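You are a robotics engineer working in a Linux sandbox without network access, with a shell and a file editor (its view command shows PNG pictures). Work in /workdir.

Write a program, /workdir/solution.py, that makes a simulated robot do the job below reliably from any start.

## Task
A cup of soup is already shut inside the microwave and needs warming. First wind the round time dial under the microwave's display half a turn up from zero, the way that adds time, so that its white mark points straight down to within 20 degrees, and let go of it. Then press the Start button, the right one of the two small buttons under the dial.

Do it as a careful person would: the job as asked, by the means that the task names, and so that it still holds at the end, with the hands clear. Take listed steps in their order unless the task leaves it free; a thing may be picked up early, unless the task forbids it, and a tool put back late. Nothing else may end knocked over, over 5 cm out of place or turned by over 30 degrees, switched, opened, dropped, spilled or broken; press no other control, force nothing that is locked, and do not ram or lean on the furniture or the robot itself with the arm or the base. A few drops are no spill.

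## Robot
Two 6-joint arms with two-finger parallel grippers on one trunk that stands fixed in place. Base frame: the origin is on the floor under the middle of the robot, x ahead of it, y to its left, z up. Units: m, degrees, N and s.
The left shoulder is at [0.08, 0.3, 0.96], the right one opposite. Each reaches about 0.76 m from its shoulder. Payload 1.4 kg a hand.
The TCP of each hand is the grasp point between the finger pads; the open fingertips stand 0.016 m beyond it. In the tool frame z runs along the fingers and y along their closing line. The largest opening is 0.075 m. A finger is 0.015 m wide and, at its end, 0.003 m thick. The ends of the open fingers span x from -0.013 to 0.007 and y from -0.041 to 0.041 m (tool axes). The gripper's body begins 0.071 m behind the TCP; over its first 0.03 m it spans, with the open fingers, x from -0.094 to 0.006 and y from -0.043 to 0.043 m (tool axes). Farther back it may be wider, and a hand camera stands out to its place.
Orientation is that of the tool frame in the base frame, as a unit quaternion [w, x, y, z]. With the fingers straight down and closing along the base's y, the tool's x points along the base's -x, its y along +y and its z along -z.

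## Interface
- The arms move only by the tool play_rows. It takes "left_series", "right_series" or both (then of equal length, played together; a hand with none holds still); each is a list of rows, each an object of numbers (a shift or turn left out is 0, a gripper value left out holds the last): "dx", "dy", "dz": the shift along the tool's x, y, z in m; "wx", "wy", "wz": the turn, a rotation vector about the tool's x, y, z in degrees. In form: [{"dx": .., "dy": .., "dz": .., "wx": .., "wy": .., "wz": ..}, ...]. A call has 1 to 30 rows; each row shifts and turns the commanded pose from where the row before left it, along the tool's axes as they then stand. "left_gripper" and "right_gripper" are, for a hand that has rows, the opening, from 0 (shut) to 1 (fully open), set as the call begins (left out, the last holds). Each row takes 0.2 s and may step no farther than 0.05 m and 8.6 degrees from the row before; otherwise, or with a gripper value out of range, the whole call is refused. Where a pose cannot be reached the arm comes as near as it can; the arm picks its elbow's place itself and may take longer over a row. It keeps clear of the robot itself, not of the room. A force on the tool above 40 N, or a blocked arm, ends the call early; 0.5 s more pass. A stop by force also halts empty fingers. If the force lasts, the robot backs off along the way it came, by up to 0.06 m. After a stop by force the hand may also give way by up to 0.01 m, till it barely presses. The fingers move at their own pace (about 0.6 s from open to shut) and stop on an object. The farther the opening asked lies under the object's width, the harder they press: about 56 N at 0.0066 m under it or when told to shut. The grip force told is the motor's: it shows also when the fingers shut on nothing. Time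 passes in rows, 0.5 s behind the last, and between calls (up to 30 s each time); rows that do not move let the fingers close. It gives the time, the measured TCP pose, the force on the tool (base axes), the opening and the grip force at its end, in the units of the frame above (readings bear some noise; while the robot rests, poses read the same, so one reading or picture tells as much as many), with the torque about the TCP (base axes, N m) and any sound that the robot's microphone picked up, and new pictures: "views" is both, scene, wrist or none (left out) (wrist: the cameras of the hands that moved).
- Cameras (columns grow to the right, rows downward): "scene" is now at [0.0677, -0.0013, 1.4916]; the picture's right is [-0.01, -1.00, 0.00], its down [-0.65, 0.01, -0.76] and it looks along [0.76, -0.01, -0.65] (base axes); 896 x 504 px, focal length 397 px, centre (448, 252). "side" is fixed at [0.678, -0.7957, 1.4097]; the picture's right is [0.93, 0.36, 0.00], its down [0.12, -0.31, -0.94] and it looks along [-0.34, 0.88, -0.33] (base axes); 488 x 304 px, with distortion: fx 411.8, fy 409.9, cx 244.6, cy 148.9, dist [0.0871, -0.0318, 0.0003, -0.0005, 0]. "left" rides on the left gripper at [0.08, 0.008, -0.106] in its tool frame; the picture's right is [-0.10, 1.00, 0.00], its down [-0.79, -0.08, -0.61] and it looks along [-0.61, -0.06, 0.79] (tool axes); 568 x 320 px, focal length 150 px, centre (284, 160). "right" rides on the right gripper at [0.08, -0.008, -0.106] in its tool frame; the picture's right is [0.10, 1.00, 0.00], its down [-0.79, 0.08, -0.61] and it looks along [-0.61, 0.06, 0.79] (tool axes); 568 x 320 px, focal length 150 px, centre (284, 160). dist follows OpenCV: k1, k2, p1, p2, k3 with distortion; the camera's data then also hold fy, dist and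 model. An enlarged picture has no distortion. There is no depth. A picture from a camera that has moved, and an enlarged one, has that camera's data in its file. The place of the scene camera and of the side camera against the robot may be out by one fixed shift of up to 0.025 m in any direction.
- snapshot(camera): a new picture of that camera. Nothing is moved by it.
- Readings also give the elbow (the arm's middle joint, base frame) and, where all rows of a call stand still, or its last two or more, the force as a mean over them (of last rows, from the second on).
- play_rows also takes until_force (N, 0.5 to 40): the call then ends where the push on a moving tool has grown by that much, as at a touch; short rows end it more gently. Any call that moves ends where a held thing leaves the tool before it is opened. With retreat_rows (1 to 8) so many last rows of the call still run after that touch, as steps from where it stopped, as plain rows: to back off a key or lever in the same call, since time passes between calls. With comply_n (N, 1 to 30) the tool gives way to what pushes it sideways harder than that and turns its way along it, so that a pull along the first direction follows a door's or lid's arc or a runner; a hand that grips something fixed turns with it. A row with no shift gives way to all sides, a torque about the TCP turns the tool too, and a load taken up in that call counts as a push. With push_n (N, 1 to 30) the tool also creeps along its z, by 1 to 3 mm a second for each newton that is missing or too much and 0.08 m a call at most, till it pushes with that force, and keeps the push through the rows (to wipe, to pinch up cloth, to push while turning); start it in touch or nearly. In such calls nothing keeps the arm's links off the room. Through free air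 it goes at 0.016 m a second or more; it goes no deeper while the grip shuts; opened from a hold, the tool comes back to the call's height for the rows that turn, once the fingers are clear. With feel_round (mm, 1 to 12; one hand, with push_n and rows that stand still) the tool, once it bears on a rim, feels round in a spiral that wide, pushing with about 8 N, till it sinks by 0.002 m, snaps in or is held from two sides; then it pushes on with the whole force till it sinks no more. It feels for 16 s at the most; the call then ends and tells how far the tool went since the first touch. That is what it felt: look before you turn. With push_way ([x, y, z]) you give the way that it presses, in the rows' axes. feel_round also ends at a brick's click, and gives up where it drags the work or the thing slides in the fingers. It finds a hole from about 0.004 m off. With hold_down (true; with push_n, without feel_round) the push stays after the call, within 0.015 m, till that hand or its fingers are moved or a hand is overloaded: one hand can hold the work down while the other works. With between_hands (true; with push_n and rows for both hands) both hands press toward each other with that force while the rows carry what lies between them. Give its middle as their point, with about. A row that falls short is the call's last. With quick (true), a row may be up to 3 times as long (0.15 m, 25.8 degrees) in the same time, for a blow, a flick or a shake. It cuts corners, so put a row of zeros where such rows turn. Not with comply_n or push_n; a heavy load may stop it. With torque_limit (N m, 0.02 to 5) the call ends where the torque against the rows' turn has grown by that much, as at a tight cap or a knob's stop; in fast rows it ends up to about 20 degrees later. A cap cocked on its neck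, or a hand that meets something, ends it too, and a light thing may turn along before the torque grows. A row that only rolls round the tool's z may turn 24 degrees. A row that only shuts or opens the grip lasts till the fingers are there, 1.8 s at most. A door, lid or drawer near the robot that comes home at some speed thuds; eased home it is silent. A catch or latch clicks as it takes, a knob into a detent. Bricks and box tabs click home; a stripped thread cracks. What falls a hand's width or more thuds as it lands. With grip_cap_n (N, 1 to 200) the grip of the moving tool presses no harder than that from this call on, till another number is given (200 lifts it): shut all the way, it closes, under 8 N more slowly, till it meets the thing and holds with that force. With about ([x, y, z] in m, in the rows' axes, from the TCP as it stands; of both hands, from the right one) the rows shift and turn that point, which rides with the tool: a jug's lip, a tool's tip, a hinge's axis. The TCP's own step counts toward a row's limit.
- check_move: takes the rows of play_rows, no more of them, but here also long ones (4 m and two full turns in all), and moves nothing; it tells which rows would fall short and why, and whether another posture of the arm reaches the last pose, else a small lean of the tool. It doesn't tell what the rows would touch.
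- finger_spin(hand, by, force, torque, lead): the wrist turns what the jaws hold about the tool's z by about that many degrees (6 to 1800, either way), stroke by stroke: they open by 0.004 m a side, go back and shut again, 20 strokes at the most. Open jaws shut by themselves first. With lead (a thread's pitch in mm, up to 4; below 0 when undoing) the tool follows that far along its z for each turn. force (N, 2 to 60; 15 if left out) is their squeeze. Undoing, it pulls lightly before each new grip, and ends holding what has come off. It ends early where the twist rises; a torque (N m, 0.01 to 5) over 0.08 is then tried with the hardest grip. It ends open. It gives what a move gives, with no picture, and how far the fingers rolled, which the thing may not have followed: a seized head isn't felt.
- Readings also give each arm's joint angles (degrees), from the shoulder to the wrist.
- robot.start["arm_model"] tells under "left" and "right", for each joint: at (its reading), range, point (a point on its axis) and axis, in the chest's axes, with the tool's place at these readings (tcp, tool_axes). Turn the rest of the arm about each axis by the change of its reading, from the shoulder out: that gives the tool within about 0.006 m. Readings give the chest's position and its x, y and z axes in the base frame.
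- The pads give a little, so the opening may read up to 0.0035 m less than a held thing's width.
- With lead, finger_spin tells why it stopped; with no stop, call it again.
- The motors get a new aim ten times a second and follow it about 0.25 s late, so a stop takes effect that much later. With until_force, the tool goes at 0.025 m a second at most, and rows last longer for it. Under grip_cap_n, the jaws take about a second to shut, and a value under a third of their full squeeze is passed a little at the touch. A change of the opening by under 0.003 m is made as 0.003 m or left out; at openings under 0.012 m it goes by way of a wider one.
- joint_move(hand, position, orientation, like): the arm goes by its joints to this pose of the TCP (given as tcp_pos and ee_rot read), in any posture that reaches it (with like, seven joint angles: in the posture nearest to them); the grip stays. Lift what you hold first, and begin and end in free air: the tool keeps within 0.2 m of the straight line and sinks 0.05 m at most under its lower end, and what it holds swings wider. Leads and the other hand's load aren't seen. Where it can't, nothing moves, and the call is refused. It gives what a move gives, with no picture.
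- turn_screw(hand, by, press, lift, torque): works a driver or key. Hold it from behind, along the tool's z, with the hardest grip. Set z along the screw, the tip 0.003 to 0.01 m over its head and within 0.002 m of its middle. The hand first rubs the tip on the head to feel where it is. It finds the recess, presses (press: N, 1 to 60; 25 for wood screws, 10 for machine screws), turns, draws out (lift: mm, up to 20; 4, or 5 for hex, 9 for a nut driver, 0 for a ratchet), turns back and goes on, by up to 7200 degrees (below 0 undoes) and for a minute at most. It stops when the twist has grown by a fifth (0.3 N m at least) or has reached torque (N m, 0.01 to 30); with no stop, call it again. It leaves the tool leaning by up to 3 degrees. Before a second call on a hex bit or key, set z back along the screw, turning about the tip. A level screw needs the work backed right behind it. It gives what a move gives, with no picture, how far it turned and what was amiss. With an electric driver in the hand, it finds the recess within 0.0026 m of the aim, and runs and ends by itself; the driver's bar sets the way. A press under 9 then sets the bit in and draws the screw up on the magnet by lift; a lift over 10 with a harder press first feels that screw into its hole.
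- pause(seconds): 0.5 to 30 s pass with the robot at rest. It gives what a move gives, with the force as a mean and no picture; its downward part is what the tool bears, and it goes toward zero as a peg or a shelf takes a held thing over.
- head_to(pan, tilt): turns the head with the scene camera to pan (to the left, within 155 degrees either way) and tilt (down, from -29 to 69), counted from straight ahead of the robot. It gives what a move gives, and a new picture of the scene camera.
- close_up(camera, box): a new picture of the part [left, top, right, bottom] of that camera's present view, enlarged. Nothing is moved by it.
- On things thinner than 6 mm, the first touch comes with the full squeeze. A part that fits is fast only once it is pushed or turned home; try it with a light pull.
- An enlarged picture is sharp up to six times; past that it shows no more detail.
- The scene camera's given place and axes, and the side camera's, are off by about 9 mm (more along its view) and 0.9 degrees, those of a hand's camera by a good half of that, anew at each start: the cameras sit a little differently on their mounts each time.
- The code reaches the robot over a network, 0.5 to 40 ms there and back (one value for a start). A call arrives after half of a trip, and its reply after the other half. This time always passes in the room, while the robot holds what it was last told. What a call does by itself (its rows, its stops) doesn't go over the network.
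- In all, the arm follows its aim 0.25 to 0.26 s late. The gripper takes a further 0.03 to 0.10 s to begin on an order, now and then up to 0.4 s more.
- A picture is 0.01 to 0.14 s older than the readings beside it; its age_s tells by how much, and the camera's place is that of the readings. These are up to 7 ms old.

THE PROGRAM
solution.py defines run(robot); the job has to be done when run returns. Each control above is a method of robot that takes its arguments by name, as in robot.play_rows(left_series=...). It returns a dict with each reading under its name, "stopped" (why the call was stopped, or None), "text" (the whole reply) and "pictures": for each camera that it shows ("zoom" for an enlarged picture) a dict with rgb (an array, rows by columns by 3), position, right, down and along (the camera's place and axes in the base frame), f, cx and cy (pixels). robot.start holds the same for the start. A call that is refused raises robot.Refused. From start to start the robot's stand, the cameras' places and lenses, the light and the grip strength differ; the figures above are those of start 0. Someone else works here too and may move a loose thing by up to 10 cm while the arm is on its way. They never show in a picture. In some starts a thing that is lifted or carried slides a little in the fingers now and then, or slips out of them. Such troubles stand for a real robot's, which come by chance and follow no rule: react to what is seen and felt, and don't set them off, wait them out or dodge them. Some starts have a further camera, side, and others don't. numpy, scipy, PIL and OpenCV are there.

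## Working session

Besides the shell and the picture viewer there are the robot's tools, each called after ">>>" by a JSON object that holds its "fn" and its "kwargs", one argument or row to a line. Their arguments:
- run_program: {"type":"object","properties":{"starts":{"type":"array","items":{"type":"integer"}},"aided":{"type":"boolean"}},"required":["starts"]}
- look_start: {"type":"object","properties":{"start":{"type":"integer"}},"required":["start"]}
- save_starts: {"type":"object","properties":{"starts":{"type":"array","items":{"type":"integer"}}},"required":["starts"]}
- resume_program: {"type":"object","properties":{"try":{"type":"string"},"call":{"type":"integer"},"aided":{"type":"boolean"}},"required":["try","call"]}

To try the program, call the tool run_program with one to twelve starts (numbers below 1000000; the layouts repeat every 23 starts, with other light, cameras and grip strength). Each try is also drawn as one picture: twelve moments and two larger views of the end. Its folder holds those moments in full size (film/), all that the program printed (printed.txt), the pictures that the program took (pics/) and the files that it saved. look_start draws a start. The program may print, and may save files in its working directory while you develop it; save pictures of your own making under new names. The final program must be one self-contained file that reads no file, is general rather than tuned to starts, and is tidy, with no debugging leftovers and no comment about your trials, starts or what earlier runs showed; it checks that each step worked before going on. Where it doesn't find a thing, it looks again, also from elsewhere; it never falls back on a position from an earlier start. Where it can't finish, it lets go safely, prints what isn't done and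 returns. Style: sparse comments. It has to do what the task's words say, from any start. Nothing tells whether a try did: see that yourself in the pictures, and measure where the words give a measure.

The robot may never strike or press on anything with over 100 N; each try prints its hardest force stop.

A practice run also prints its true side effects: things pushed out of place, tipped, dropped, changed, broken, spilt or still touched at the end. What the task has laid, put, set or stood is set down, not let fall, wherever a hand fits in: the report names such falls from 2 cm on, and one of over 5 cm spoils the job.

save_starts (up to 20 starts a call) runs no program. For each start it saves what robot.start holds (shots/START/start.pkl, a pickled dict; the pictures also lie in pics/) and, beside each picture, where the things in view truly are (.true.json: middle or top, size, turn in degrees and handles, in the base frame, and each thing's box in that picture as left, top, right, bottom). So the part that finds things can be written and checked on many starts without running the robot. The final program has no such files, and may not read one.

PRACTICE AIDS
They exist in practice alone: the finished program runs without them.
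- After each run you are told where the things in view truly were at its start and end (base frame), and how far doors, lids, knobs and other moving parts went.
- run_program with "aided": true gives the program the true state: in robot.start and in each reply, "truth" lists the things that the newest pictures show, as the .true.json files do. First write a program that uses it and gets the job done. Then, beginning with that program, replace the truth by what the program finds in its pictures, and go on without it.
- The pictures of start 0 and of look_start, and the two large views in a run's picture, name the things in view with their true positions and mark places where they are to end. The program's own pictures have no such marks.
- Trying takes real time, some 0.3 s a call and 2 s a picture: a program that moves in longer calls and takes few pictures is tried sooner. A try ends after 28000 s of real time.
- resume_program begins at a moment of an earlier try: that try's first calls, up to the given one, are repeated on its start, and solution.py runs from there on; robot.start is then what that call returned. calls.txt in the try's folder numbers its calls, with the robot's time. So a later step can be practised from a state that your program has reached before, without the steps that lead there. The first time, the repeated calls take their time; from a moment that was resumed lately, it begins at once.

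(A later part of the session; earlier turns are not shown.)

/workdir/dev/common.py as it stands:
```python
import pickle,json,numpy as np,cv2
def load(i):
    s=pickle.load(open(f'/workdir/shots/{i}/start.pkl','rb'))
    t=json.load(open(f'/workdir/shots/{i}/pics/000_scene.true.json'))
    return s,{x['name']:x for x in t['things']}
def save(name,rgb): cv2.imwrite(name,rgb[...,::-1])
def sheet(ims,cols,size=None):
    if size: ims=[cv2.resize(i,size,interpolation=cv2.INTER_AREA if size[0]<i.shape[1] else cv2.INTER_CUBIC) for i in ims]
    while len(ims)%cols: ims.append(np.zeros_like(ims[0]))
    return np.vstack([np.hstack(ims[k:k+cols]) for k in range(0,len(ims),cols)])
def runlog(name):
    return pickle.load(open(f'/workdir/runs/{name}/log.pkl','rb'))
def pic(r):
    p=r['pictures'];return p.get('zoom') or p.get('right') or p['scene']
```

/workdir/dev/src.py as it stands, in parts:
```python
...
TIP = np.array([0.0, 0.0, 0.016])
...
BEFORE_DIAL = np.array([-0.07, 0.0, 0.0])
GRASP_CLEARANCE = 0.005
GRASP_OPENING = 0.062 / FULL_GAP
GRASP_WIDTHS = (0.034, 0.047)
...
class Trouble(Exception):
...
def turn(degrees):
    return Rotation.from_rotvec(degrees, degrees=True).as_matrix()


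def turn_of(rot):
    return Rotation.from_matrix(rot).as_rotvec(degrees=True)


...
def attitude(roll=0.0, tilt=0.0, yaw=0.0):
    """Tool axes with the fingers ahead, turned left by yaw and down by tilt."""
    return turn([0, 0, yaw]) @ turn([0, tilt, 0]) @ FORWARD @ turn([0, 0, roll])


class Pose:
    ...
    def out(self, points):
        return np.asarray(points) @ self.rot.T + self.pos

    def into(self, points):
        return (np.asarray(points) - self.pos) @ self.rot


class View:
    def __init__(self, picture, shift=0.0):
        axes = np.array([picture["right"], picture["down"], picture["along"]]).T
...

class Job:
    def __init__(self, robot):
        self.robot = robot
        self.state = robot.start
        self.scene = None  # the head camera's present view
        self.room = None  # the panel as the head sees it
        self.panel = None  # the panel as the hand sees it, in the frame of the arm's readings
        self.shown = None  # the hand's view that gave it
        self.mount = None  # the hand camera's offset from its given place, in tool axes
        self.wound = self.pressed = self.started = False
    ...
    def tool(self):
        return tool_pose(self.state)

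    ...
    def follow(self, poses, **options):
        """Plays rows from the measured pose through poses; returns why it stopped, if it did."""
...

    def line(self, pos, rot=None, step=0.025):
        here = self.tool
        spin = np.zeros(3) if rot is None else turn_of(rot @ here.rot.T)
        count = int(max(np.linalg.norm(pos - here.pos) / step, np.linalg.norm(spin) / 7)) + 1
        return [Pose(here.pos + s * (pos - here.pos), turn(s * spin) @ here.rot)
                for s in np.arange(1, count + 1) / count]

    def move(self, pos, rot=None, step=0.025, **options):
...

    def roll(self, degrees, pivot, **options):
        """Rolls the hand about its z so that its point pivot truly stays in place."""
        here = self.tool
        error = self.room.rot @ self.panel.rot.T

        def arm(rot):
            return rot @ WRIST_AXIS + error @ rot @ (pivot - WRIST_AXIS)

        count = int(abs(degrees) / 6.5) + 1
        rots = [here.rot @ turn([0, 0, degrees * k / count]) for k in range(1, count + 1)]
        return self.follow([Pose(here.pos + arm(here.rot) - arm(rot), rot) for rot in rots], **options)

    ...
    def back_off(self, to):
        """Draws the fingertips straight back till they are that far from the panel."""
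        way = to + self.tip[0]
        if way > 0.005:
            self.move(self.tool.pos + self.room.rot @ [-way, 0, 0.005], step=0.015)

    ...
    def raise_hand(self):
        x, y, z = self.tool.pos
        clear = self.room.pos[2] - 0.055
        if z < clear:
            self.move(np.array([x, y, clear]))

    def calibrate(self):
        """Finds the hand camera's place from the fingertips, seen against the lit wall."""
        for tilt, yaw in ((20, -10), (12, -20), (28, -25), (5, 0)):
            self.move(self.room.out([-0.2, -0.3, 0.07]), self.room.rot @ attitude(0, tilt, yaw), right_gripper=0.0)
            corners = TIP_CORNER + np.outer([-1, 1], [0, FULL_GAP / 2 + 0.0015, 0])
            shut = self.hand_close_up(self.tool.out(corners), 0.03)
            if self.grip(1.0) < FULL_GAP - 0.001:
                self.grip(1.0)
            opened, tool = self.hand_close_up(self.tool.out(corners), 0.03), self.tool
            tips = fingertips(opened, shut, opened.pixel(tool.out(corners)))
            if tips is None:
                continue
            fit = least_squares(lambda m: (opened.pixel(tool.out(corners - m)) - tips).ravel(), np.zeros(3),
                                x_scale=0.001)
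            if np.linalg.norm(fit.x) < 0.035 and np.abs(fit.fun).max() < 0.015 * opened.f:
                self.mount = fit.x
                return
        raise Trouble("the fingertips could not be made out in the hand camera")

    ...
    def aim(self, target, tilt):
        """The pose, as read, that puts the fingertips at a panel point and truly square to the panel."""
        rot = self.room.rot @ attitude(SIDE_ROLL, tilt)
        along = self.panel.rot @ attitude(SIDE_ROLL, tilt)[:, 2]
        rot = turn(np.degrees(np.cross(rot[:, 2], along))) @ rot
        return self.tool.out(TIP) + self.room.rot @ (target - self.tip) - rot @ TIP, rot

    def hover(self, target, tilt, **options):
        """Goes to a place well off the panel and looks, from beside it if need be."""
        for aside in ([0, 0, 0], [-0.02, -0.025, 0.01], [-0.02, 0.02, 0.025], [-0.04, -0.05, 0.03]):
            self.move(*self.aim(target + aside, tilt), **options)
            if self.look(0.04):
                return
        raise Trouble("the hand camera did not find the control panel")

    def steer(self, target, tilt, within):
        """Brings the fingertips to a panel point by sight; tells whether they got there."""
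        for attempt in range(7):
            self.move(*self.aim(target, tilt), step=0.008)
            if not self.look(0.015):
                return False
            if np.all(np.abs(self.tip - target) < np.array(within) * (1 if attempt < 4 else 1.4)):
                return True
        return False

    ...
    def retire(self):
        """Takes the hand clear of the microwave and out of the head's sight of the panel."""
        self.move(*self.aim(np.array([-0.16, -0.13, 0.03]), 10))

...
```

```bash
cd /workdir/runs && grep -vE "close_up" 011_start100/trace.txt | cut -c1-190 | sed -n 1,75p; for r in 011*; do echo $r $(grep -c "look False" $r/trace.txt) $(grep mount $r/trace.txt) $(grep -E "'right_series': (28|29)}.*click" $r/trace.txt | sed 's/.* F /F /; s/j7.*//') "|" $(grep push_n $r/trace.txt | sed 's/.* F /F /; s/T .*j7//'); done
```

```text
>> locate
1 head_to {'pan': 0, 'tilt': 40} t 1.3 p [0.3058, -0.2997, 0.8844] F [0.5, -0.2, -0.6] T [0.03, 0.02, 0.02] gap 0.075 0.1 j7 -0.2
   room [ 630.5  -26.3 1039.6] [0.  0.  0.9]
3 play_rows {'right_series': 6} t 3.2 p [0.3043, -0.2994, 0.9797] F [0.0, -0.6, -1.6] T [0.01, -0.01, 0.01] gap 0.075 0.1 j7 -0.2
>> calibrate
4 play_rows {'right_series': 12, 'right_gripper': 0.0} t 6.1 p [0.4355, -0.326, 1.1147] F [2.5, -0.8, 2.8] T [-0.04, 0.1, 0.04] gap 0.0 40.4 j7 2.5
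6 play_rows {'right_series': 5, 'right_gripper': 1.0} t 8.1 p [0.4354, -0.327, 1.1145] F [2.4, -0.5, 2.6] T [0.0, 0.08, -0.01] gap 0.075 0.1 j7 2.5
   mount [-2.  -2.6 -4.6]
>> hover [-120.    0.    0.] 0
8 play_rows {'right_series': 15} t 11.7 p [0.4928, -0.0328, 1.0428] F [-4.1, -5.9, 0.9] T [-0.03, 0.02, 0.04] gap 0.075 0.0 j7 -90.0
   look True panel [ 626.7   -8.6 1048.4] [-5.3  0.8  3.5] tip [-119.   -16.1   -9.1] axis [-2.9  1. ]
>> read_dial
>> hover [-70.   0.   0.] 0
11 play_rows {'right_series': 4, 'right_gripper': 0.8266666666666667} t 13.1 p [0.5418, -0.0147, 1.0554] F [-3.7, -3.6, 0.7] T [0.0, -0.04, -0.02] gap 0.062 0.1 j7 -89.7
   look True panel [ 628.   -14.2 1051.7] [-5.   0.7  3.2] tip [-70.1   4.    2.9] axis [0.1 0.3]
<< read_dial -0.8886311983866904
>> turn_dial 180.8886311983867
>> steer [-36.   0.   0.] 0 [0.006, 0.003, 0.005]
14 play_rows {'right_series': 6} t 15.0 p [0.5758, -0.0178, 1.055] F [-4.5, -3.6, 0.5] T [0.03, -0.03, -0.05] gap 0.062 0.1 j7 -89.7
   look True panel [ 627.2  -15.4 1052.5] [-5.   0.7  2.8] tip [-35.5   0.1   1.9] axis [0.4 0.5]
<< steer True
>> steer [-5.  0.  0.] 0 [0.003, 0.002, 0.004]
17 play_rows {'right_series': 5} t 16.6 p [0.6049, -0.0171, 1.054] F [-4.3, -3.0, 0.3] T [-0.05, -0.05, -0.09] gap 0.062 0.1 j7 -89.1
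   look True panel [ 627.4  -16.8 1053.2] [-5.   0.8  2.5] tip [-6.5  0.8  0.5] axis [0.4 0. ]
<< steer True
20 play_rows {'right_series': 5, 'right_gripper': 0.0} t 18.5 p [0.6054, -0.0169, 1.0547] F [-5.2, -3.8, 0.3] T [0.06, 0.04, 0.08] gap 0.0407 53.2 j7 -89.0
21 play_rows {'right_series': 28} t 24.6 p [0.6021, -0.0203, 1.0457] F [-10.8, -3.2, 3.8] T [-0.12, 0.8, -0.19] gap 0.0407 53.2 j7 91.8 heard: click, click, click, click
22 play_rows {'right_series': 5, 'right_gripper': 1.0} t 26.4 p [0.6032, -0.0176, 1.0431] F [-4.1, -1.5, 2.0] T [-0.02, 0.09, -0.05] gap 0.0748 0.0 j7 91.9
>> back_off 0.07
23 play_rows {'right_series': 6} t 28.1 p [0.5461, -0.0164, 1.0392] F [3.5, 1.7, -1.5] T [-0.04, 0.05, 0.0] gap 0.0748 0.2 j7 92.0
24 play_rows {'right_series': 28} t 34.2 p [0.5464, -0.0195, 1.0583] F [-1.4, -0.8, 1.0] T [0.04, 0.01, 0.04] gap 0.0748 0.0 j7 -87.6
>> read_dial
>> hover [-70.   0.   0.] 0
25 play_rows {'right_series': 2, 'right_gripper': 0.8266666666666667} t 35.2 p [0.5423, -0.0196, 1.0544] F [1.3, -0.3, 2.1] T [0.0, 0.04, 0.05] gap 0.0618 0.0 j7 -89.2
   look True panel [ 626.   -12.2 1051.3] [-5.1  0.8  3.3] tip [-68.1  -2.9   1.5] axis [-0.7  0. ]
<< read_dial 181.38711050996866
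>> press_start
>> press 12
>> hover [ -54.  -22. -108.] 20.0
28 play_rows {'right_series': 6, 'right_gripper': 0.0} t 37.0 p [0.5539, -0.04, 0.9502] F [-2.1, -1.8, 0.1] T [-0.05, -0.04, -0.02] gap 0.0 39.8 j7 -73.8
   look True panel [ 628.    -7.4 1047.1] [-3.9  1.4  4.2] tip [ -58.5  -20.9 -105.8] axis [ -1.5 -18.7]
>> steer [ -16.  -22. -108.] 20.0 [0.005, 0.003, 0.0025]
31 play_rows {'right_series': 7} t 39.1 p [0.5969, -0.0405, 0.9459] F [-3.5, -3.1, 0.9] T [0.02, -0.04, -0.07] gap 0.0 40.1 j7 -74.3
   look True panel [ 627.2   -9.7 1049.1] [-4.1  1.8  3.4] tip [ -13.4  -21.4 -111.5] axis [  0.5 -19.7]
34 play_rows {'right_series': 2} t 40.1 p [0.5966, -0.0403, 0.9464] F [0.3, 0.8, -0.7] T [0.05, -0.02, 0.01] gap 0.0 40.4 j7 -74.4
   look True panel [ 626.7   -9.5 1049.5] [-4.2  1.8  3.3] tip [ -13.3  -21.4 -111.4] axis [  0.6 -19.6]
37 play_rows {'right_series': 2} t 41.2 p [0.5956, -0.0404, 0.947] F [3.4, 1.7, -0.6] T [0.03, -0.03, 0.02] gap 0.0 39.7 j7 -74.4
   look True panel [ 626.2   -8.  1049.5] [-4.1  1.7  2.9] tip [ -13.8  -23.2 -110.9] axis [  0.6 -19.5]
40 play_rows {'right_series': 2} t 42.2 p [0.5915, -0.0416, 0.9436] F [1.2, 0.4, -1.8] T [0.06, -0.07, 0.01] gap 0.0 40.0 j7 -74.2
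   look True panel [ 625.8   -7.1 1049.1] [-4.   1.9  4. ] tip [ -17.9  -25.1 -114.4] axis [ -1.3 -20.4]
43 play_rows {'right_series': 2} t 43.2 p [0.5924, -0.0399, 0.9481] F [1.3, 1.7, -1.8] T [-0.05, -0.03, -0.06] gap 0.0 40.3 j7 -74.2
   look True panel [ 625.7   -7.3 1049.7] [-4.   1.8  3.8] tip [ -16.9  -23.5 -110.2] axis [ -0.6 -20. ]
<< steer True
46 play_rows {'right_series': 5, 'push_n': 12, 'push_way': [0.012850771171370063, -0.3795130278571717, 0.925097140503084]} t 44.9 p [0.6086, -0.0371, 0.9663] F [-12.0, -5.9, 2.0] T [0.13, -0
>> back_off 0.06
47 play_rows {'right_series': 5} t 46.4 p [0.56, -0.0375, 0.9596] F [2.9, 2.4, -0.3] T [-0.06, 0.04, 0.04] gap 0.0 40.1 j7 -73.1
>> running
49 pause {'seconds': 2} t 49.0 p [0.5599, -0.0375, 0.9596] F [3.5, 2.5, 0.1] T [-0.06, 0.11, 0.09] gap 0.0 40.3 j7 -73.1
<< running False
>> press 20
>> hover [ -54.  -22. -108.] 20.0
51 play_rows {'right_series': 2, 'right_gripper': 0.0} t 50.0 p [0.5545, -0.042, 0.9494] F [3.8, 2.8, -0.8] T [-0.04, 0.03, 0.07] gap 0.0 40.2 j7 -72.9
   look True panel [ 625.7   -5.  1047.6] [-3.7  1.3  4.4] tip [ -56.4  -25.2 -107.5] axis [ -0.6 -20.2]
>> steer [ -16.  -22. -108.] 20.0 [0.005, 0.003, 0.0025]
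54 play_rows {'right_series': 7} t 52.0 p [0.5931, -0.0383, 0.961] F [-5.6, -2.9, 0.7] T [0.08, -0.06, -0.04] gap 0.0 39.8 j7 -74.1
   look True panel [ 626.9  -10.4 1049.1] [-4.   1.7  4.4] tip [-17.9 -19.2 -95.8] axis [ -0.4 -18.3]
57 play_rows {'right_series': 3} t 53.4 p [0.5958, -0.0403, 0.9508] F [-3.8, -2.8, 1.2] T [0.0, 0.01, 0.02] gap 0.0 40.3 j7 -74.9
   look True panel [ 627.2  -10.1 1049.1] [-4.2  1.7  2.6] tip [ -14.6  -21.  -106.4] axis [  1.9 -19.2]
<< steer True
60 play_rows {'right_series': 5, 'push_n': 20, 'push_way': [0.034172847637828574, -0.36635482405674286, 0.9298474925355636]} t 55.0 p [0.6077, -0.0399, 0.9473] F [-21.2, -8.5, 2.9] T [0.17, 
>> back_off 0.06
61 play_rows {'right_series': 5} t 56.5 p [0.5685, -0.0436, 0.9412] F [0.1, -0.5, -0.1] T [-0.07, 0.07, 0.05] gap 0.0 40.3 j7 -74.0
>> running
63 pause {'seconds': 2} t 59.1 p [0.5685, -0.0438, 0.9414] F [3.4, 2.2, -1.4] T [-0.04, 0.04, 0.05] gap 0.0 40.5 j7 -74.0
<< running True
011_start100 0 mount [-2. -2.6 -4.6] F [-10.8, -3.2, 3.8] T [-0.12, 0.8, -0.19] gap 0.0407 53.2 | F [-12.0, -5.9, 2.0] -74.7 F [-21.2, -8.5, 2.9] -75.0 heard: click
011_start101 0 mount [-0.5 1.3 -9.3] F [0.8, -0.7, 0.6] T [-0.17, -0.33, 0.01] gap 0.0409 50.1 | F [-13.7, -5.7, 2.7] -70.5 heard: click
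011_start102 0 mount [ 8.5 -2.1 -2.2] F [-5.4, -0.3, 4.6] T [-0.13, 0.67, -0.06] gap 0.0411 57.9 | F [-13.3, -3.4, 2.6] -77.7 heard: click
011_start103 0 mount [ 2.4 0.4 -6. ] F [-7.9, -1.6, 4.0] T [-0.19, 0.78, -0.13] gap 0.041 53.7 | F [-14.1, -5.7, 3.2] -76.0 heard: click
011_start104 0 mount [ 3.1 0.9 -6.2] F [-6.0, -1.3, 4.8] T [-0.15, 0.93, -0.13] gap 0.0413 54.6 | F [-12.4, -5.3, 2.5] -73.2 heard: click
011_start105 0 mount [ 8. -0.1 0.1] F [-6.4, -0.4, 1.7] T [-0.15, 0.06, -0.04] gap 0.0408 56.3 | F [-14.3, -3.9, 3.0] -77.2 heard: click
011_start106 0 mount [-5.2 0.9 4.6] F [-9.7, -1.9, 4.4] T [-0.27, 0.85, -0.17] gap 0.041 54.7 | F [-13.3, -4.7, 1.7] -76.3 heard: click
011_start107 0 mount [-0.2 -3.3 0.1] F [-5.3, 0.4, 2.8] T [-0.24, 0.03, -0.24] gap 0.0413 49.9 | F [-14.1, -3.8, 2.8] -78.6 heard: click
011_start108 0 mount [-1.8 -1.7 -2.1] F [-3.2, 0.0, 3.7] T [-0.23, 0.91, -0.16] gap 0.0411 58.8 | F [-12.5, -4.7, 2.5] -76.7 heard: click
011_start109 0 mount [-2.6 -0.8 0.4] F [-0.8, -0.2, 1.2] T [-0.12, -0.31, 0.0] gap 0.0413 52.3 | F [-15.4, -5.4, 2.2] -76.1 heard: click
011_start110 0 mount [-1.1 3.8 2. ] F [-3.6, -1.5, 3.6] T [-0.14, 0.32, -0.05] gap 0.0412 50.1 | F [-13.5, -5.0, 2.8] -73.3 heard: click
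011_start111 0 mount [ 4.9 -1. 5.5] F [-5.1, -1.7, 5.5] T [-0.24, 0.98, -0.06] gap 0.0409 53.6 | F [-13.2, -5.6, 3.3] -76.2 heard: click
```

```bash
cd /workdir/dev && cat > t8.py <<'EOF'
from common import *
import glob,os
ims=[]
for d in sorted(glob.glob('../runs/011*')):
    s,L=runlog(os.path.basename(d));z=[o for n,o in L if n=='close_up']
    for o in (z[-3],z[-1]): ims.append(pic(o)['rgb'])
save('z.png',sheet(ims,6,(300,169)))
EOF
python3 t8.py
```

```text
(no output)
```

View /workdir/dev/z.png

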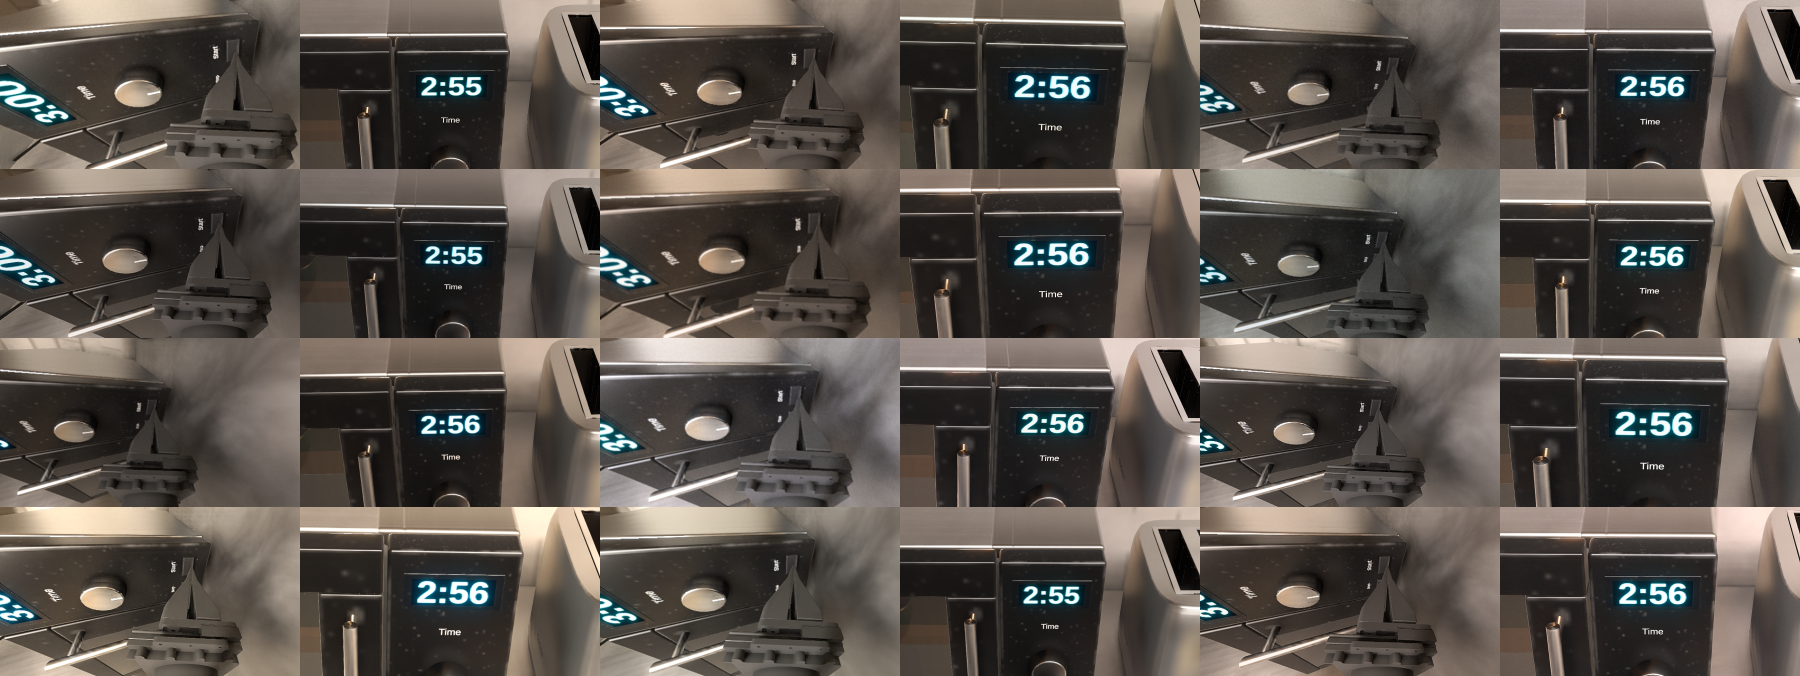

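```bash
cd /workdir/dev && cp src.py src_v11.py && python3 - <<'EOF'
s=open('/workdir/dev/src.py').read()
def rep(a,b):
    global s
    assert s.count(a)==1,(s.count(a),a)
    s=s.replace(a,b)
a=s.index("    def line(self, pos");b=s.index("    def roll(self")
s=s[:a]+'''    def move(self, *goals, step=0.025, **options):
        poses = [pose for a, b in zip((self.tool, *goals), goals) for pose in line(a, b, step)]
        stopped = self.follow(poses + poses[-1:], **options)
        if stopped:
            raise Trouble(f"the arm was stopped on its way ({stopped})")
        lean = np.linalg.norm(turn_of(goals[-1].rot @ self.tool.rot.T))
        if np.linalg.norm(self.tool.pos - goals[-1].pos) > 0.035 or lean > 10:
            raise Trouble("the arm did not reach the pose asked for")

'''+s[b:]
rep('''class Job:
''','''def line(start, end, step):
    spin = turn_of(end.rot @ start.rot.T)
    count = int(max(np.linalg.norm(end.pos - start.pos) / step, np.linalg.norm(spin) / 7)) + 1
    return [Pose(start.pos + s * (end.pos - start.pos), turn(s * spin) @ start.rot)
            for s in np.arange(1, count + 1) / count]


class Job:
''')
rep('''        return (np.asarray(points) - self.pos) @ self.rot
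''','''        return (np.asarray(points) - self.pos) @ self.rot

    def shifted(self, by):
        return Pose(self.pos + by, self.rot)
''')
rep("self.move(self.tool.pos + self.room.rot @ [-way, 0, 0.005], step=0.015)","self.move(self.tool.shifted(self.room.rot @ [-way, 0, 0.005]), step=0.015)")
rep('''        x, y, z = self.tool.pos
        clear = self.room.pos[2] - 0.055
        if z < clear:
            self.move(np.array([x, y, clear]))
''','''        rise = self.room.pos[2] - 0.055 - self.tool.pos[2]
        if rise > 0:
            self.move(self.tool.shifted([0, 0, rise]))
''')
rep('''            self.move(self.room.out([-0.2, -0.3, 0.07]), self.room.rot @ attitude(0, tilt, yaw), right_gripper=0.0)
''','''            beside = Pose(self.room.out([-0.2, -0.3, 0.07]), self.room.rot @ attitude(0, tilt, yaw))
            self.move(beside, right_gripper=0.0)
''')
rep("return self.tool.out(TIP) + self.room.rot @ (target - self.tip) - rot @ TIP, rot","return Pose(self.tool.out(TIP) + self.room.rot @ (target - self.tip) - rot @ TIP, rot)")
rep("self.move(*self.aim(target + aside, tilt), **options)","self.move(self.aim(target + aside, tilt), **options)")
rep('''            self.move(*self.aim(target, tilt), step=0.008)
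''','''            goal = self.aim(target, tilt)
            # The run-up makes the joints' friction act the same way at every approach.
            self.move(goal.shifted(-RUN_UP * self.room.rot[:, 0]), goal, step=0.008)
''')
rep("self.move(*self.aim(np.array([-0.16, -0.13, 0.03]), 10))","self.move(self.aim(np.array([-0.16, -0.13, 0.03]), 10))")
rep("GRASP_CLEARANCE = 0.005\n","RUN_UP = 0.03\nGRASP_CLEARANCE = 0.005\n")
open('/workdir/dev/src.py','w').write(s)
EOF
python3 -m pyflakes src.py 2>/dev/null; cat src.py wrap.py > ../solution.py; python3 -c "import src"
```

```text
(no output)
```

>>> {"fn": "run_program", "kwargs": {
  "starts": [100,200,201,202,203,204,205,206]
}}

```text
start 100: the program ran to its end; ended at 50 s after 34 calls; force stops 0; side effects: none; picture: runs/012_start100/film.png
truly, at the start (base frame, m): microwave time dial middle [0.601, -0.018, 1.057], turned to 0.0 degrees (shut 0.0, open 330.0); microwave start button middle [0.61, -0.041, 0.949], slid to -0.0 (shut 0.0, open 0.002); slice of bread middle [0.477, -0.37, 0.907]; slice of bread middle [0.477, -0.22, 0.907]; panino roll middle [0.482, -0.579, 0.914]; toaster browning dial middle [0.66, -0.26, 0.938], turned to 100.0 degrees (shut 0.0, open 250.0); microwave door middle [0.626, 0.226, 1.051], turned to 0.0 degrees (shut 0.0, open 100.0); left pan cupboard door middle [0.4, 0.249, 0.484], turned to 0.0 degrees (shut 0.0, open 100.0); microwave stop button middle [0.61, 0.003, 0.949], slid to -0.0 (shut 0.0, open 0.002); right pan cupboard door middle [0.4, -0.149, 0.484], turned to 0.0 degrees (shut 0.0, open 100.0)
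truly, at the end (base frame, m): microwave time dial middle [0.601, -0.018, 1.057], turned to 179.6 degrees (shut 0.0, open 330.0); microwave start button middle [0.61, -0.041, 0.949], slid to -0.0 (shut 0.0, open 0.002); slice of bread middle [0.477, -0.22, 0.907]; microwave stop button middle [0.61, 0.003, 0.949], slid to -0.0 (shut 0.0, open 0.002); toaster cancel button middle [0.663, -0.2, 0.938], slid to -0.0 (shut 0.0, open 0.002); slice of bread middle [0.477, -0.37, 0.907]; toaster browning dial middle [0.66, -0.26, 0.938], turned to 100.0 degrees (shut 0.0, open 250.0); toaster lever middle [0.769, -0.23, 1.026], slid to -0.0 (shut 0.0, open 0.076); microwave door middle [0.626, 0.226, 1.051], turned to 0.0 degrees (shut 0.0, open 100.0); toaster middle [0.8, -0.23, 0.995], turned -90.0 degrees; left pan cupboard door middle [0.4, 0.249, 0.484], turned to 0.0 degrees (shut 0.0, open 100.0)
truly, parts that move: microwave time dial turns from 0 (shut) to 330 (open) degrees: 0 at the start, 0 to 179.6 on the way, 179.6 at the end; microwave start button slides from 0 (shut) to 2 (open) mm: -0 at the start, -0 to 2 on the way, -0 at the end; toaster browning dial turns from 0 (shut) to 250 (open) degrees: 100 at the start, 100 to 100 on the way, 100 at the end; microwave door turns from 0 (shut) to 100 (open) degrees: 0 at the start, 0 to 0 on the way, 0 at the end; left pan cupboard door turns from 0 (shut) to 100 (open) degrees: 0 at the start, 0 to 0 on the way, 0 at the end; microwave stop button slides from 0 (shut) to 2 (open) mm: -0 at the start, -0 to -0 on the way, -0 at the end; right pan cupboard door turns from 0 (shut) to 100 (open) degrees: 0 at the start, 0 to 0 on the way, 0 at the end; toaster cancel button slides from 0 (shut) to 2 (open) mm: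 -0 at the start, -0 to -0 on the way, -0 at the end
Done: the dial stands at half a turn and the microwave is running.

start 200: the program ran to its end; ended at 48 s after 32 calls; force stops 0; side effects: none; picture: runs/012_start200/film.png
truly, at the start (base frame, m): microwave time dial middle [0.601, -0.018, 1.057], turned to 0.0 degrees (shut 0.0, open 330.0); microwave start button middle [0.61, -0.041, 0.949], slid to -0.0 (shut 0.0, open 0.002); slice of bread middle [0.477, -0.37, 0.907]; slice of bread middle [0.477, -0.22, 0.907]; panino roll middle [0.482, -0.579, 0.914]; toaster browning dial middle [0.66, -0.26, 0.938], turned to 100.0 degrees (shut 0.0, open 250.0); microwave door middle [0.626, 0.226, 1.051], turned to 0.0 degrees (shut 0.0, open 100.0); toaster cancel button middle [0.663, -0.2, 0.938], slid to -0.0 (shut 0.0, open 0.002); left pan cupboard door middle [0.4, 0.249, 0.484], turned to 0.0 degrees (shut 0.0, open 100.0); microwave stop button middle [0.61, 0.003, 0.949], slid to -0.0 (shut 0.0, open 0.002); right pan cupboard door middle [0.4, -0.149, 0.484], turned to 0.0 degrees (shut 0.0, open 100.0)
truly, at the end (base frame, m): microwave time dial middle [0.601, -0.018, 1.057], turned to 180.7 degrees (shut 0.0, open 330.0); microwave start button middle [0.61, -0.041, 0.949], slid to -0.0 (shut 0.0, open 0.002); slice of bread middle [0.477, -0.22, 0.907]; microwave stop button middle [0.61, 0.003, 0.949], slid to -0.0 (shut 0.0, open 0.002); toaster cancel button middle [0.663, -0.2, 0.938], slid to -0.0 (shut 0.0, open 0.002); slice of bread middle [0.477, -0.37, 0.907]; toaster browning dial middle [0.66, -0.26, 0.938], turned to 100.0 degrees (shut 0.0, open 250.0); toaster lever middle [0.769, -0.23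, 1.026], slid to -0.0 (shut 0.0, open 0.076); microwave door middle [0.626, 0.226, 1.051], turned to 0.0 degrees (shut 0.0, open 100.0); toaster middle [0.8, -0.23, 0.995], turned -90.0 degrees; left pan cupboard door middle [0.4, 0.249, 0.484], turned to 0.0 degrees (shut 0.0, open 100.0)
truly, parts that move: microwave time dial turns from 0 (shut) to 330 (open) degrees: 0 at the start, 0 to 180.9 on the way, 180.7 at the end; microwave start button slides from 0 (shut) to 2 (open) mm: -0 at the start, -0 to 2 on the way, -0 at the end; toaster browning dial turns from 0 (shut) to 250 (open) degrees: 100 at the start, 100 to 100 on the way, 100 at the end; microwave door turns from 0 (shut) to 100 (open) degrees: 0 at the start, 0 to 0 on the way, 0 at the end; toaster cancel button slides from 0 (shut) to 2 (open) mm: -0 at the start, -0 to -0 on the way, -0 at the end; left pan cupboard door turns from 0 (shut) to 100 (open) degrees: 0 at the start, 0 to 0 on the way, 0 at the end; microwave stop button slides from 0 (shut) to 2 (open) mm: -0 at the start, -0 to -0 on the way, -0 at the end; right pan cupboard door turns from 0 (shut) to 100 (open) degrees: 0 at the start, 0 to 0 on the way, 0 at the end
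Done: the dial stands at half a turn and the microwave is running.

start 201: the program ran to its end; ended at 48 s after 32 calls; force stops 0; side effects: none; picture: runs/012_start201/film.png
truly, at the start (base frame, m): microwave time dial middle [0.601, -0.069, 1.057], turned to 0.0 degrees (shut 0.0, open 330.0); microwave start button middle [0.61, -0.091, 0.949], slid to -0.0 (shut 0.0, open 0.002); slice of bread middle [0.477, -0.27, 0.907]; slice of bread middle [0.477, -0.42, 0.907]; toaster browning dial middle [0.66, -0.31, 0.938], turned to 100.0 degrees (shut 0.0, open 250.0); toaster cancel button middle [0.663, -0.25, 0.938], slid to -0.0 (shut 0.0, open 0.002); panino roll middle [0.482, -0.629, 0.914]; microwave door middle [0.626, 0.176, 1.051], turned to 0.0 degrees (shut 0.0, open 100.0); microwave stop button middle [0.61, -0.047, 0.949], slid to -0.0 (shut 0.0, open 0.002); right pan cupboard door middle [0.4, -0.199, 0.484], turned to 0.0 degrees (shut 0.0, open 100.0); left pan cupboard door middle [0.4, 0.199, 0.484], turned to 0.0 degrees (shut 0.0, open 100.0)
truly, at the end (base frame, m): microwave time dial middle [0.601, -0.069, 1.057], turned to 180.1 degrees (shut 0.0, open 330.0); microwave start button middle [0.61, -0.091, 0.949], slid to -0.0 (shut 0.0, open 0.002); slice of bread middle [0.477, -0.27, 0.907]; microwave stop button middle [0.61, -0.047, 0.949], slid to -0.0 (shut 0.0, open 0.002); toaster cancel button middle [0.663, -0.25, 0.938], slid to -0.0 (shut 0.0, open 0.002); toaster browning dial middle [0.66, -0.31, 0.938], turned to 100.0 degrees (shut 0.0, open 250.0); slice of bread middle [0.477, -0.42, 0.907]; toaster lever middle [0.769, -0.28, 1.026], slid to -0.0 (shut 0.0, open 0.076); microwave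 door middle [0.626, 0.176, 1.051], turned to 0.0 degrees (shut 0.0, open 100.0); toaster middle [0.8, -0.28, 0.995], turned -90.0 degrees; left pan cupboard door middle [0.4, 0.199, 0.484], turned to 0.0 degrees (shut 0.0, open 100.0)
truly, parts that move: microwave time dial turns from 0 (shut) to 330 (open) degrees: 0 at the start, 0 to 180.1 on the way, 180.1 at the end; microwave start button slides from 0 (shut) to 2 (open) mm: -0 at the start, -0 to 2 on the way, -0 at the end; toaster browning dial turns from 0 (shut) to 250 (open) degrees: 100 at the start, 100 to 100 on the way, 100 at the end; toaster cancel button slides from 0 (shut) to 2 (open) mm: -0 at the start, -0 to -0 on the way, -0 at the end; microwave door turns from 0 (shut) to 100 (open) degrees: 0 at the start, 0 to 0 on the way, 0 at the end; microwave stop button slides from 0 (shut) to 2 (open) mm: -0 at the start, -0 to -0 on the way, -0 at the end; right pan cupboard door turns from 0 (shut) to 100 (open) degrees: 0 at the start, 0 to 0 on the way, 0 at the end; left pan cupboard door turns from 0 (shut) to 100 (open) degrees: 0 at the start, 0 to 0 on the way, 0 at the end
Done: the dial stands at half a turn and the microwave is running.

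start 202: the program ran to its end; ended at 48 s after 32 calls; force stops 0; side effects: none; picture: runs/012_start202/film.png
truly, at the start (base frame, m): microwave time dial middle [0.601, -0.018, 1.057], turned to 0.0 degrees (shut 0.0, open 330.0); microwave start button middle [0.61, -0.041, 0.949], slid to -0.0 (shut 0.0, open 0.002); slice of bread middle [0.477, -0.37, 0.907]; slice of bread middle [0.477, -0.22, 0.907]; panino roll middle [0.482, -0.579, 0.914]; toaster browning dial middle [0.66, -0.26, 0.938], turned to 100.0 degrees (shut 0.0, open 250.0); microwave door middle [0.626, 0.226, 1.051], turned to 0.0 degrees (shut 0.0, open 100.0); left pan cupboard door middle [0.4, 0.249, 0.484], turned to 0.0 degrees (shut 0.0, open 100.0); microwave stop button middle [0.61, 0.003, 0.949], slid to -0.0 (shut 0.0, open 0.002); right pan cupboard door middle [0.4, -0.149, 0.484], turned to 0.0 degrees (shut 0.0, open 100.0)
truly, at the end (base frame, m): microwave time dial middle [0.601, -0.018, 1.057], turned to 179.7 degrees (shut 0.0, open 330.0); microwave start button middle [0.61, -0.041, 0.949], slid to -0.0 (shut 0.0, open 0.002); slice of bread middle [0.477, -0.22, 0.907]; microwave stop button middle [0.61, 0.003, 0.949], slid to -0.0 (shut 0.0, open 0.002); toaster cancel button middle [0.663, -0.2, 0.938], slid to -0.0 (shut 0.0, open 0.002); slice of bread middle [0.477, -0.37, 0.907]; toaster browning dial middle [0.66, -0.26, 0.938], turned to 100.0 degrees (shut 0.0, open 250.0); toaster lever middle [0.769, -0.23, 1.026], slid to -0.0 (shut 0.0, open 0.076); microwave door middle [0.626, 0.226, 1.051], turned to 0.0 degrees (shut 0.0, open 100.0); toaster middle [0.8, -0.23, 0.995], turned -90.0 degrees; left pan cupboard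 door middle [0.4, 0.249, 0.484], turned to 0.0 degrees (shut 0.0, open 100.0)
truly, parts that move: microwave time dial turns from 0 (shut) to 330 (open) degrees: 0 at the start, 0 to 179.7 on the way, 179.7 at the end; microwave start button slides from 0 (shut) to 2 (open) mm: -0 at the start, -0 to 2 on the way, -0 at the end; toaster browning dial turns from 0 (shut) to 250 (open) degrees: 100 at the start, 100 to 100 on the way, 100 at the end; microwave door turns from 0 (shut) to 100 (open) degrees: 0 at the start, 0 to 0 on the way, 0 at the end; left pan cupboard door turns from 0 (shut) to 100 (open) degrees: 0 at the start, 0 to 0 on the way, 0 at the end; microwave stop button slides from 0 (shut) to 2 (open) mm: -0 at the start, -0 to -0 on the way, -0 at the end; right pan cupboard door turns from 0 (shut) to 100 (open) degrees: 0 at the start, 0 to 0 on the way, 0 at the end; toaster cancel button slides from 0 (shut) to 2 (open) mm: -0 at the start, -0 to -0 on the way, -0 at the end
Done: the dial stands at half a turn and the microwave is running.

start 203: the program ran to its end; ended at 51 s after 34 calls; force stops 0; side effects: none; picture: runs/012_start203/film.png
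truly, at the start (base frame, m): microwave time dial middle [0.601, -0.018, 1.057], turned to 0.0 degrees (shut 0.0, open 330.0); microwave start button middle [0.61, -0.041, 0.949], slid to -0.0 (shut 0.0, open 0.002); slice of bread middle [0.477, -0.37, 0.907]; slice of bread middle [0.477, -0.22, 0.907]; panino roll middle [0.482, -0.579, 0.914]; toaster browning dial middle [0.66, -0.26, 0.938], turned to 100.0 degrees (shut 0.0, open 250.0); microwave door middle [0.626, 0.226, 1.051], turned to 0.0 degrees (shut 0.0, open 100.0); toaster cancel button middle [0.663, -0.2, 0.938], slid to -0.0 (shut 0.0, open 0.002); left pan cupboard door middle [0.4, 0.249, 0.484], turned to 0.0 degrees (shut 0.0, open 100.0); microwave stop button middle [0.61, 0.003, 0.949], slid to -0.0 (shut 0.0, open 0.002); right pan cupboard door middle [0.4, -0.149, 0.484], turned to 0.0 degrees (shut 0.0, open 100.0)
truly, at the end (base frame, m): microwave time dial middle [0.601, -0.018, 1.057], turned to 180.5 degrees (shut 0.0, open 330.0); microwave start button middle [0.61, -0.041, 0.949], slid to -0.0 (shut 0.0, open 0.002); slice of bread middle [0.477, -0.22, 0.907]; microwave stop button middle [0.61, 0.003, 0.949], slid to -0.0 (shut 0.0, open 0.002); toaster cancel button middle [0.663, -0.2, 0.938], slid to -0.0 (shut 0.0, open 0.002); slice of bread middle [0.477, -0.37, 0.907]; toaster browning dial middle [0.66, -0.26, 0.938], turned to 100.0 degrees (shut 0.0, open 250.0); toaster lever middle [0.769, -0.23, 1.026], slid to -0.0 (shut 0.0, open 0.076); microwave door middle [0.626, 0.226, 1.051], turned to 0.0 degrees (shut 0.0, open 100.0); toaster middle [0.8, -0.23, 0.995], turned -90.0 degrees; left pan cupboard door middle [0.4, 0.249, 0.484], turned to 0.0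 degrees (shut 0.0, open 100.0)
truly, parts that move: microwave time dial turns from 0 (shut) to 330 (open) degrees: 0 at the start, 0 to 180.5 on the way, 180.5 at the end; microwave start button slides from 0 (shut) to 2 (open) mm: -0 at the start, -0 to 2 on the way, -0 at the end; toaster browning dial turns from 0 (shut) to 250 (open) degrees: 100 at the start, 100 to 100 on the way, 100 at the end; microwave door turns from 0 (shut) to 100 (open) degrees: 0 at the start, 0 to 0 on the way, 0 at the end; toaster cancel button slides from 0 (shut) to 2 (open) mm: -0 at the start, -0 to -0 on the way, -0 at the end; left pan cupboard door turns from 0 (shut) to 100 (open) degrees: 0 at the start, 0 to 0 on the way, 0 at the end; microwave stop button slides from 0 (shut) to 2 (open) mm: -0 at the start, -0 to -0 on the way, -0 at the end; right pan cupboard door turns from 0 (shut) to 100 (open) degrees: 0 at the start, 0 to 0 on the way, 0 at the end
Done: the dial stands at half a turn and the microwave is running.

start 204: the program ran to its end; ended at 48 s after 32 calls; force stops 0; side effects: none; picture: runs/012_start204/film.png
truly, at the start (base frame, m): microwave time dial middle [0.601, -0.018, 1.057], turned to 0.0 degrees (shut 0.0, open 330.0); microwave start button middle [0.61, -0.041, 0.949], slid to -0.0 (shut 0.0, open 0.002); slice of bread middle [0.477, -0.37, 0.907]; slice of bread middle [0.477, -0.22, 0.907]; panino roll middle [0.482, -0.579, 0.914]; toaster browning dial middle [0.66, -0.26, 0.938], turned to 100.0 degrees (shut 0.0, open 250.0); microwave door middle [0.626, 0.226, 1.051], turned to 0.0 degrees (shut 0.0, open 100.0); toaster cancel button middle [0.663, -0.2, 0.938], slid to -0.0 (shut 0.0,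 open 0.002); left pan cupboard door middle [0.4, 0.249, 0.484], turned to 0.0 degrees (shut 0.0, open 100.0); microwave stop button middle [0.61, 0.003, 0.949], slid to -0.0 (shut 0.0, open 0.002); right pan cupboard door middle [0.4, -0.149, 0.484], turned to 0.0 degrees (shut 0.0, open 100.0)
truly, at the end (base frame, m): microwave time dial middle [0.601, -0.018, 1.057], turned to 180.7 degrees (shut 0.0, open 330.0); microwave start button middle [0.61, -0.041, 0.949], slid to -0.0 (shut 0.0, open 0.002); slice of bread middle [0.477, -0.22, 0.907]; microwave stop button middle [0.61, 0.003, 0.949], slid to -0.0 (shut 0.0, open 0.002); toaster cancel button middle [0.663, -0.2, 0.938], slid to -0.0 (shut 0.0, open 0.002); toaster browning dial middle [0.66, -0.26, 0.938], turned to 100.0 degrees (shut 0.0, open 250.0); slice of bread middle [0.477, -0.37, 0.907]; toaster lever middle [0.769, -0.23, 1.026], slid to -0.0 (shut 0.0, open 0.076); microwave door middle [0.626, 0.226, 1.051], turned to 0.0 degrees (shut 0.0, open 100.0); toaster middle [0.8, -0.23, 0.995], turned -90.0 degrees; left pan cupboard door middle [0.4, 0.249, 0.484], turned to 0.0 degrees (shut 0.0, open 100.0)
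truly, parts that move: microwave time dial turns from 0 (shut) to 330 (open) degrees: 0 at the start, 0 to 180.7 on the way, 180.7 at the end; microwave start button slides from 0 (shut) to 2 (open) mm: -0 at the start, -0 to 2 on the way, -0 at the end; toaster browning dial turns from 0 (shut) to 250 (open) degrees: 100 at the start, 100 to 100 on the way, 100 at the end; microwave door turns from 0 (shut) to 100 (open) degrees: 0 at the start, 0 to 0 on the way, 0 at the end; toaster cancel button slides from 0 (shut) to 2 (open) mm: -0 at the start, -0 to -0 on the way, -0 at the end; left pan cupboard door turns from 0 (shut) to 100 (open) degrees: 0 at the start, 0 to 0 on the way, 0 at the end; microwave stop button slides from 0 (shut) to 2 (open) mm: -0 at the start, -0 to -0 on the way, -0 at the end; right pan cupboard door turns from 0 (shut) to 100 (open) degrees: 0 at the start, 0 to 0 on the way, 0 at the end
Done: the dial stands at half a turn and the microwave is running.

start 205: the program ran to its end; ended at 48 s after 32 calls; force stops 0; side effects: none; picture: runs/012_start205/film.png
truly, at the start (base frame, m): microwave time dial middle [0.601, -0.018, 1.057], turned to 0.0 degrees (shut 0.0, open 330.0); microwave start button middle [0.61, -0.041, 0.949], slid to -0.0 (shut 0.0, open 0.002); slice of bread middle [0.477, -0.37, 0.907]; slice of bread middle [0.477, -0.22, 0.907]; panino roll middle [0.482, -0.579, 0.914]; toaster browning dial middle [0.66, -0.26, 0.938], turned to 100.0 degrees (shut 0.0, open 250.0); microwave door middle [0.626, 0.226, 1.051], turned to 0.0 degrees (shut 0.0, open 100.0); toaster cancel button middle [0.663, -0.2, 0.938], slid to -0.0 (shut 0.0, open 0.002); left pan cupboard door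 middle [0.4, 0.249, 0.484], turned to 0.0 degrees (shut 0.0, open 100.0); microwave stop button middle [0.61, 0.003, 0.949], slid to -0.0 (shut 0.0, open 0.002); right pan cupboard door middle [0.4, -0.149, 0.484], turned to 0.0 degrees (shut 0.0, open 100.0)
truly, at the end (base frame, m): microwave time dial middle [0.601, -0.018, 1.057], turned to 180.4 degrees (shut 0.0, open 330.0); microwave start button middle [0.61, -0.041, 0.949], slid to -0.0 (shut 0.0, open 0.002); slice of bread middle [0.477, -0.22, 0.907]; microwave stop button middle [0.61, 0.003, 0.949], slid to -0.0 (shut 0.0, open 0.002); toaster cancel button middle [0.663, -0.2, 0.938], slid to -0.0 (shut 0.0, open 0.002); toaster browning dial middle [0.66, -0.26, 0.938], turned to 100.0 degrees (shut 0.0, open 250.0); slice of bread middle [0.477, -0.37, 0.907]; toaster lever middle [0.769, -0.23, 1.026], slid to -0.0 (shut 0.0, open 0.076); microwave door middle [0.626, 0.226, 1.051], turned to 0.0 degrees (shut 0.0, open 100.0); toaster middle [0.8, -0.23, 0.995], turned -90.0 degrees; left pan cupboard door middle [0.4, 0.249, 0.484], turned to 0.0 degrees (shut 0.0, open 100.0)
truly, parts that move: microwave time dial turns from 0 (shut) to 330 (open) degrees: 0 at the start, 0 to 180.9 on the way, 180.4 at the end; microwave start button slides from 0 (shut) to 2 (open) mm: -0 at the start, -0 to 2 on the way, -0 at the end; toaster browning dial turns from 0 (shut) to 250 (open) degrees: 100 at the start, 100 to 100 on the way, 100 at the end; microwave door turns from 0 (shut) to 100 (open) degrees: 0 at the start, 0 to 0 on the way, 0 at the end; toaster cancel button slides from 0 (shut) to 2 (open) mm: -0 at the start, -0 to -0 on the way, -0 at the end; left pan cupboard door turns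 from 0 (shut) to 100 (open) degrees: 0 at the start, 0 to 0 on the way, 0 at the end; microwave stop button slides from 0 (shut) to 2 (open) mm: -0 at the start, -0 to -0 on the way, -0 at the end; right pan cupboard door turns from 0 (shut) to 100 (open) degrees: 0 at the start, 0 to 0 on the way, 0 at the end
Done: the dial stands at half a turn and the microwave is running.

start 206: the program ran to its end; ended at 47 s after 32 calls; force stops 0; side effects: none; picture: runs/012_start206/film.png
truly, at the start (base frame, m): microwave time dial middle [0.601, -0.018, 1.057], turned to 0.0 degrees (shut 0.0, open 330.0); microwave start button middle [0.61, -0.041, 0.949], slid to -0.0 (shut 0.0, open 0.002); slice of bread middle [0.477, -0.37, 0.907]; slice of bread middle [0.477, -0.22, 0.907]; panino roll middle [0.482, -0.579, 0.914]; toaster browning dial middle [0.66, -0.26, 0.938], turned to 100.0 degrees (shut 0.0, open 250.0); microwave door middle [0.626, 0.226, 1.051], turned to 0.0 degrees (shut 0.0, open 100.0); toaster cancel button middle [0.663, -0.2, 0.938], slid to -0.0 (shut 0.0, open 0.002); left pan cupboard door middle [0.4, 0.249, 0.484], turned to 0.0 degrees (shut 0.0, open 100.0); microwave stop button middle [0.61, 0.003, 0.949], slid to -0.0 (shut 0.0, open 0.002); right pan cupboard door middle [0.4, -0.149, 0.484], turned to 0.0 degrees (shut 0.0, open 100.0)
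truly, at the end (base frame, m): microwave time dial middle [0.601, -0.018, 1.057], turned to 180.0 degrees (shut 0.0, open 330.0); microwave start button middle [0.61, -0.041, 0.949], slid to -0.0 (shut 0.0, open 0.002); slice of bread middle [0.477, -0.22, 0.907]; microwave stop button middle [0.61, 0.003, 0.949], slid to -0.0 (shut 0.0, open 0.002); toaster cancel button middle [0.663, -0.2, 0.938], slid to -0.0 (shut 0.0, open 0.002); toaster browning dial middle [0.66, -0.26, 0.938], turned to 100.0 degrees (shut 0.0, open 250.0); slice of bread middle [0.477, -0.37, 0.907]; toaster lever middle [0.769, -0.23, 1.026], slid to -0.0 (shut 0.0, open 0.076); microwave door middle [0.626, 0.226, 1.051], turned to 0.0 degrees (shut 0.0, open 100.0); toaster middle [0.8, -0.23, 0.995], turned -90.0 degrees; left pan cupboard door middle [0.4, 0.249, 0.484], turned to 0.0 degrees (shut 0.0, open 100.0)
truly, parts that move: microwave time dial turns from 0 (shut) to 330 (open) degrees: 0 at the start, 0 to 180 on the way, 180 at the end; microwave start button slides from 0 (shut) to 2 (open) mm: -0 at the start, -0 to 2 on the way, -0 at the end; toaster browning dial turns from 0 (shut) to 250 (open) degrees: 100 at the start, 100 to 100 on the way, 100 at the end; microwave door turns from 0 (shut) to 100 (open) degrees: 0 at the start, 0 to 0 on the way, 0 at the end; toaster cancel button slides from 0 (shut) to 2 (open) mm: -0 at the start, -0 to -0 on the way, -0 at the end; left pan cupboard door turns from 0 (shut) to 100 (open) degrees: 0 at the start, 0 to 0 on the way, 0 at the end; microwave stop button slides from 0 (shut) to 2 (open) mm: -0 at the start, -0 to -0 on the way, -0 at the end; right pan cupboard door turns from 0 (shut) to 100 (open) degrees: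 0 at the start, 0 to 0 on the way, 0 at the end
Done: the dial stands at half a turn and the microwave is running.
```

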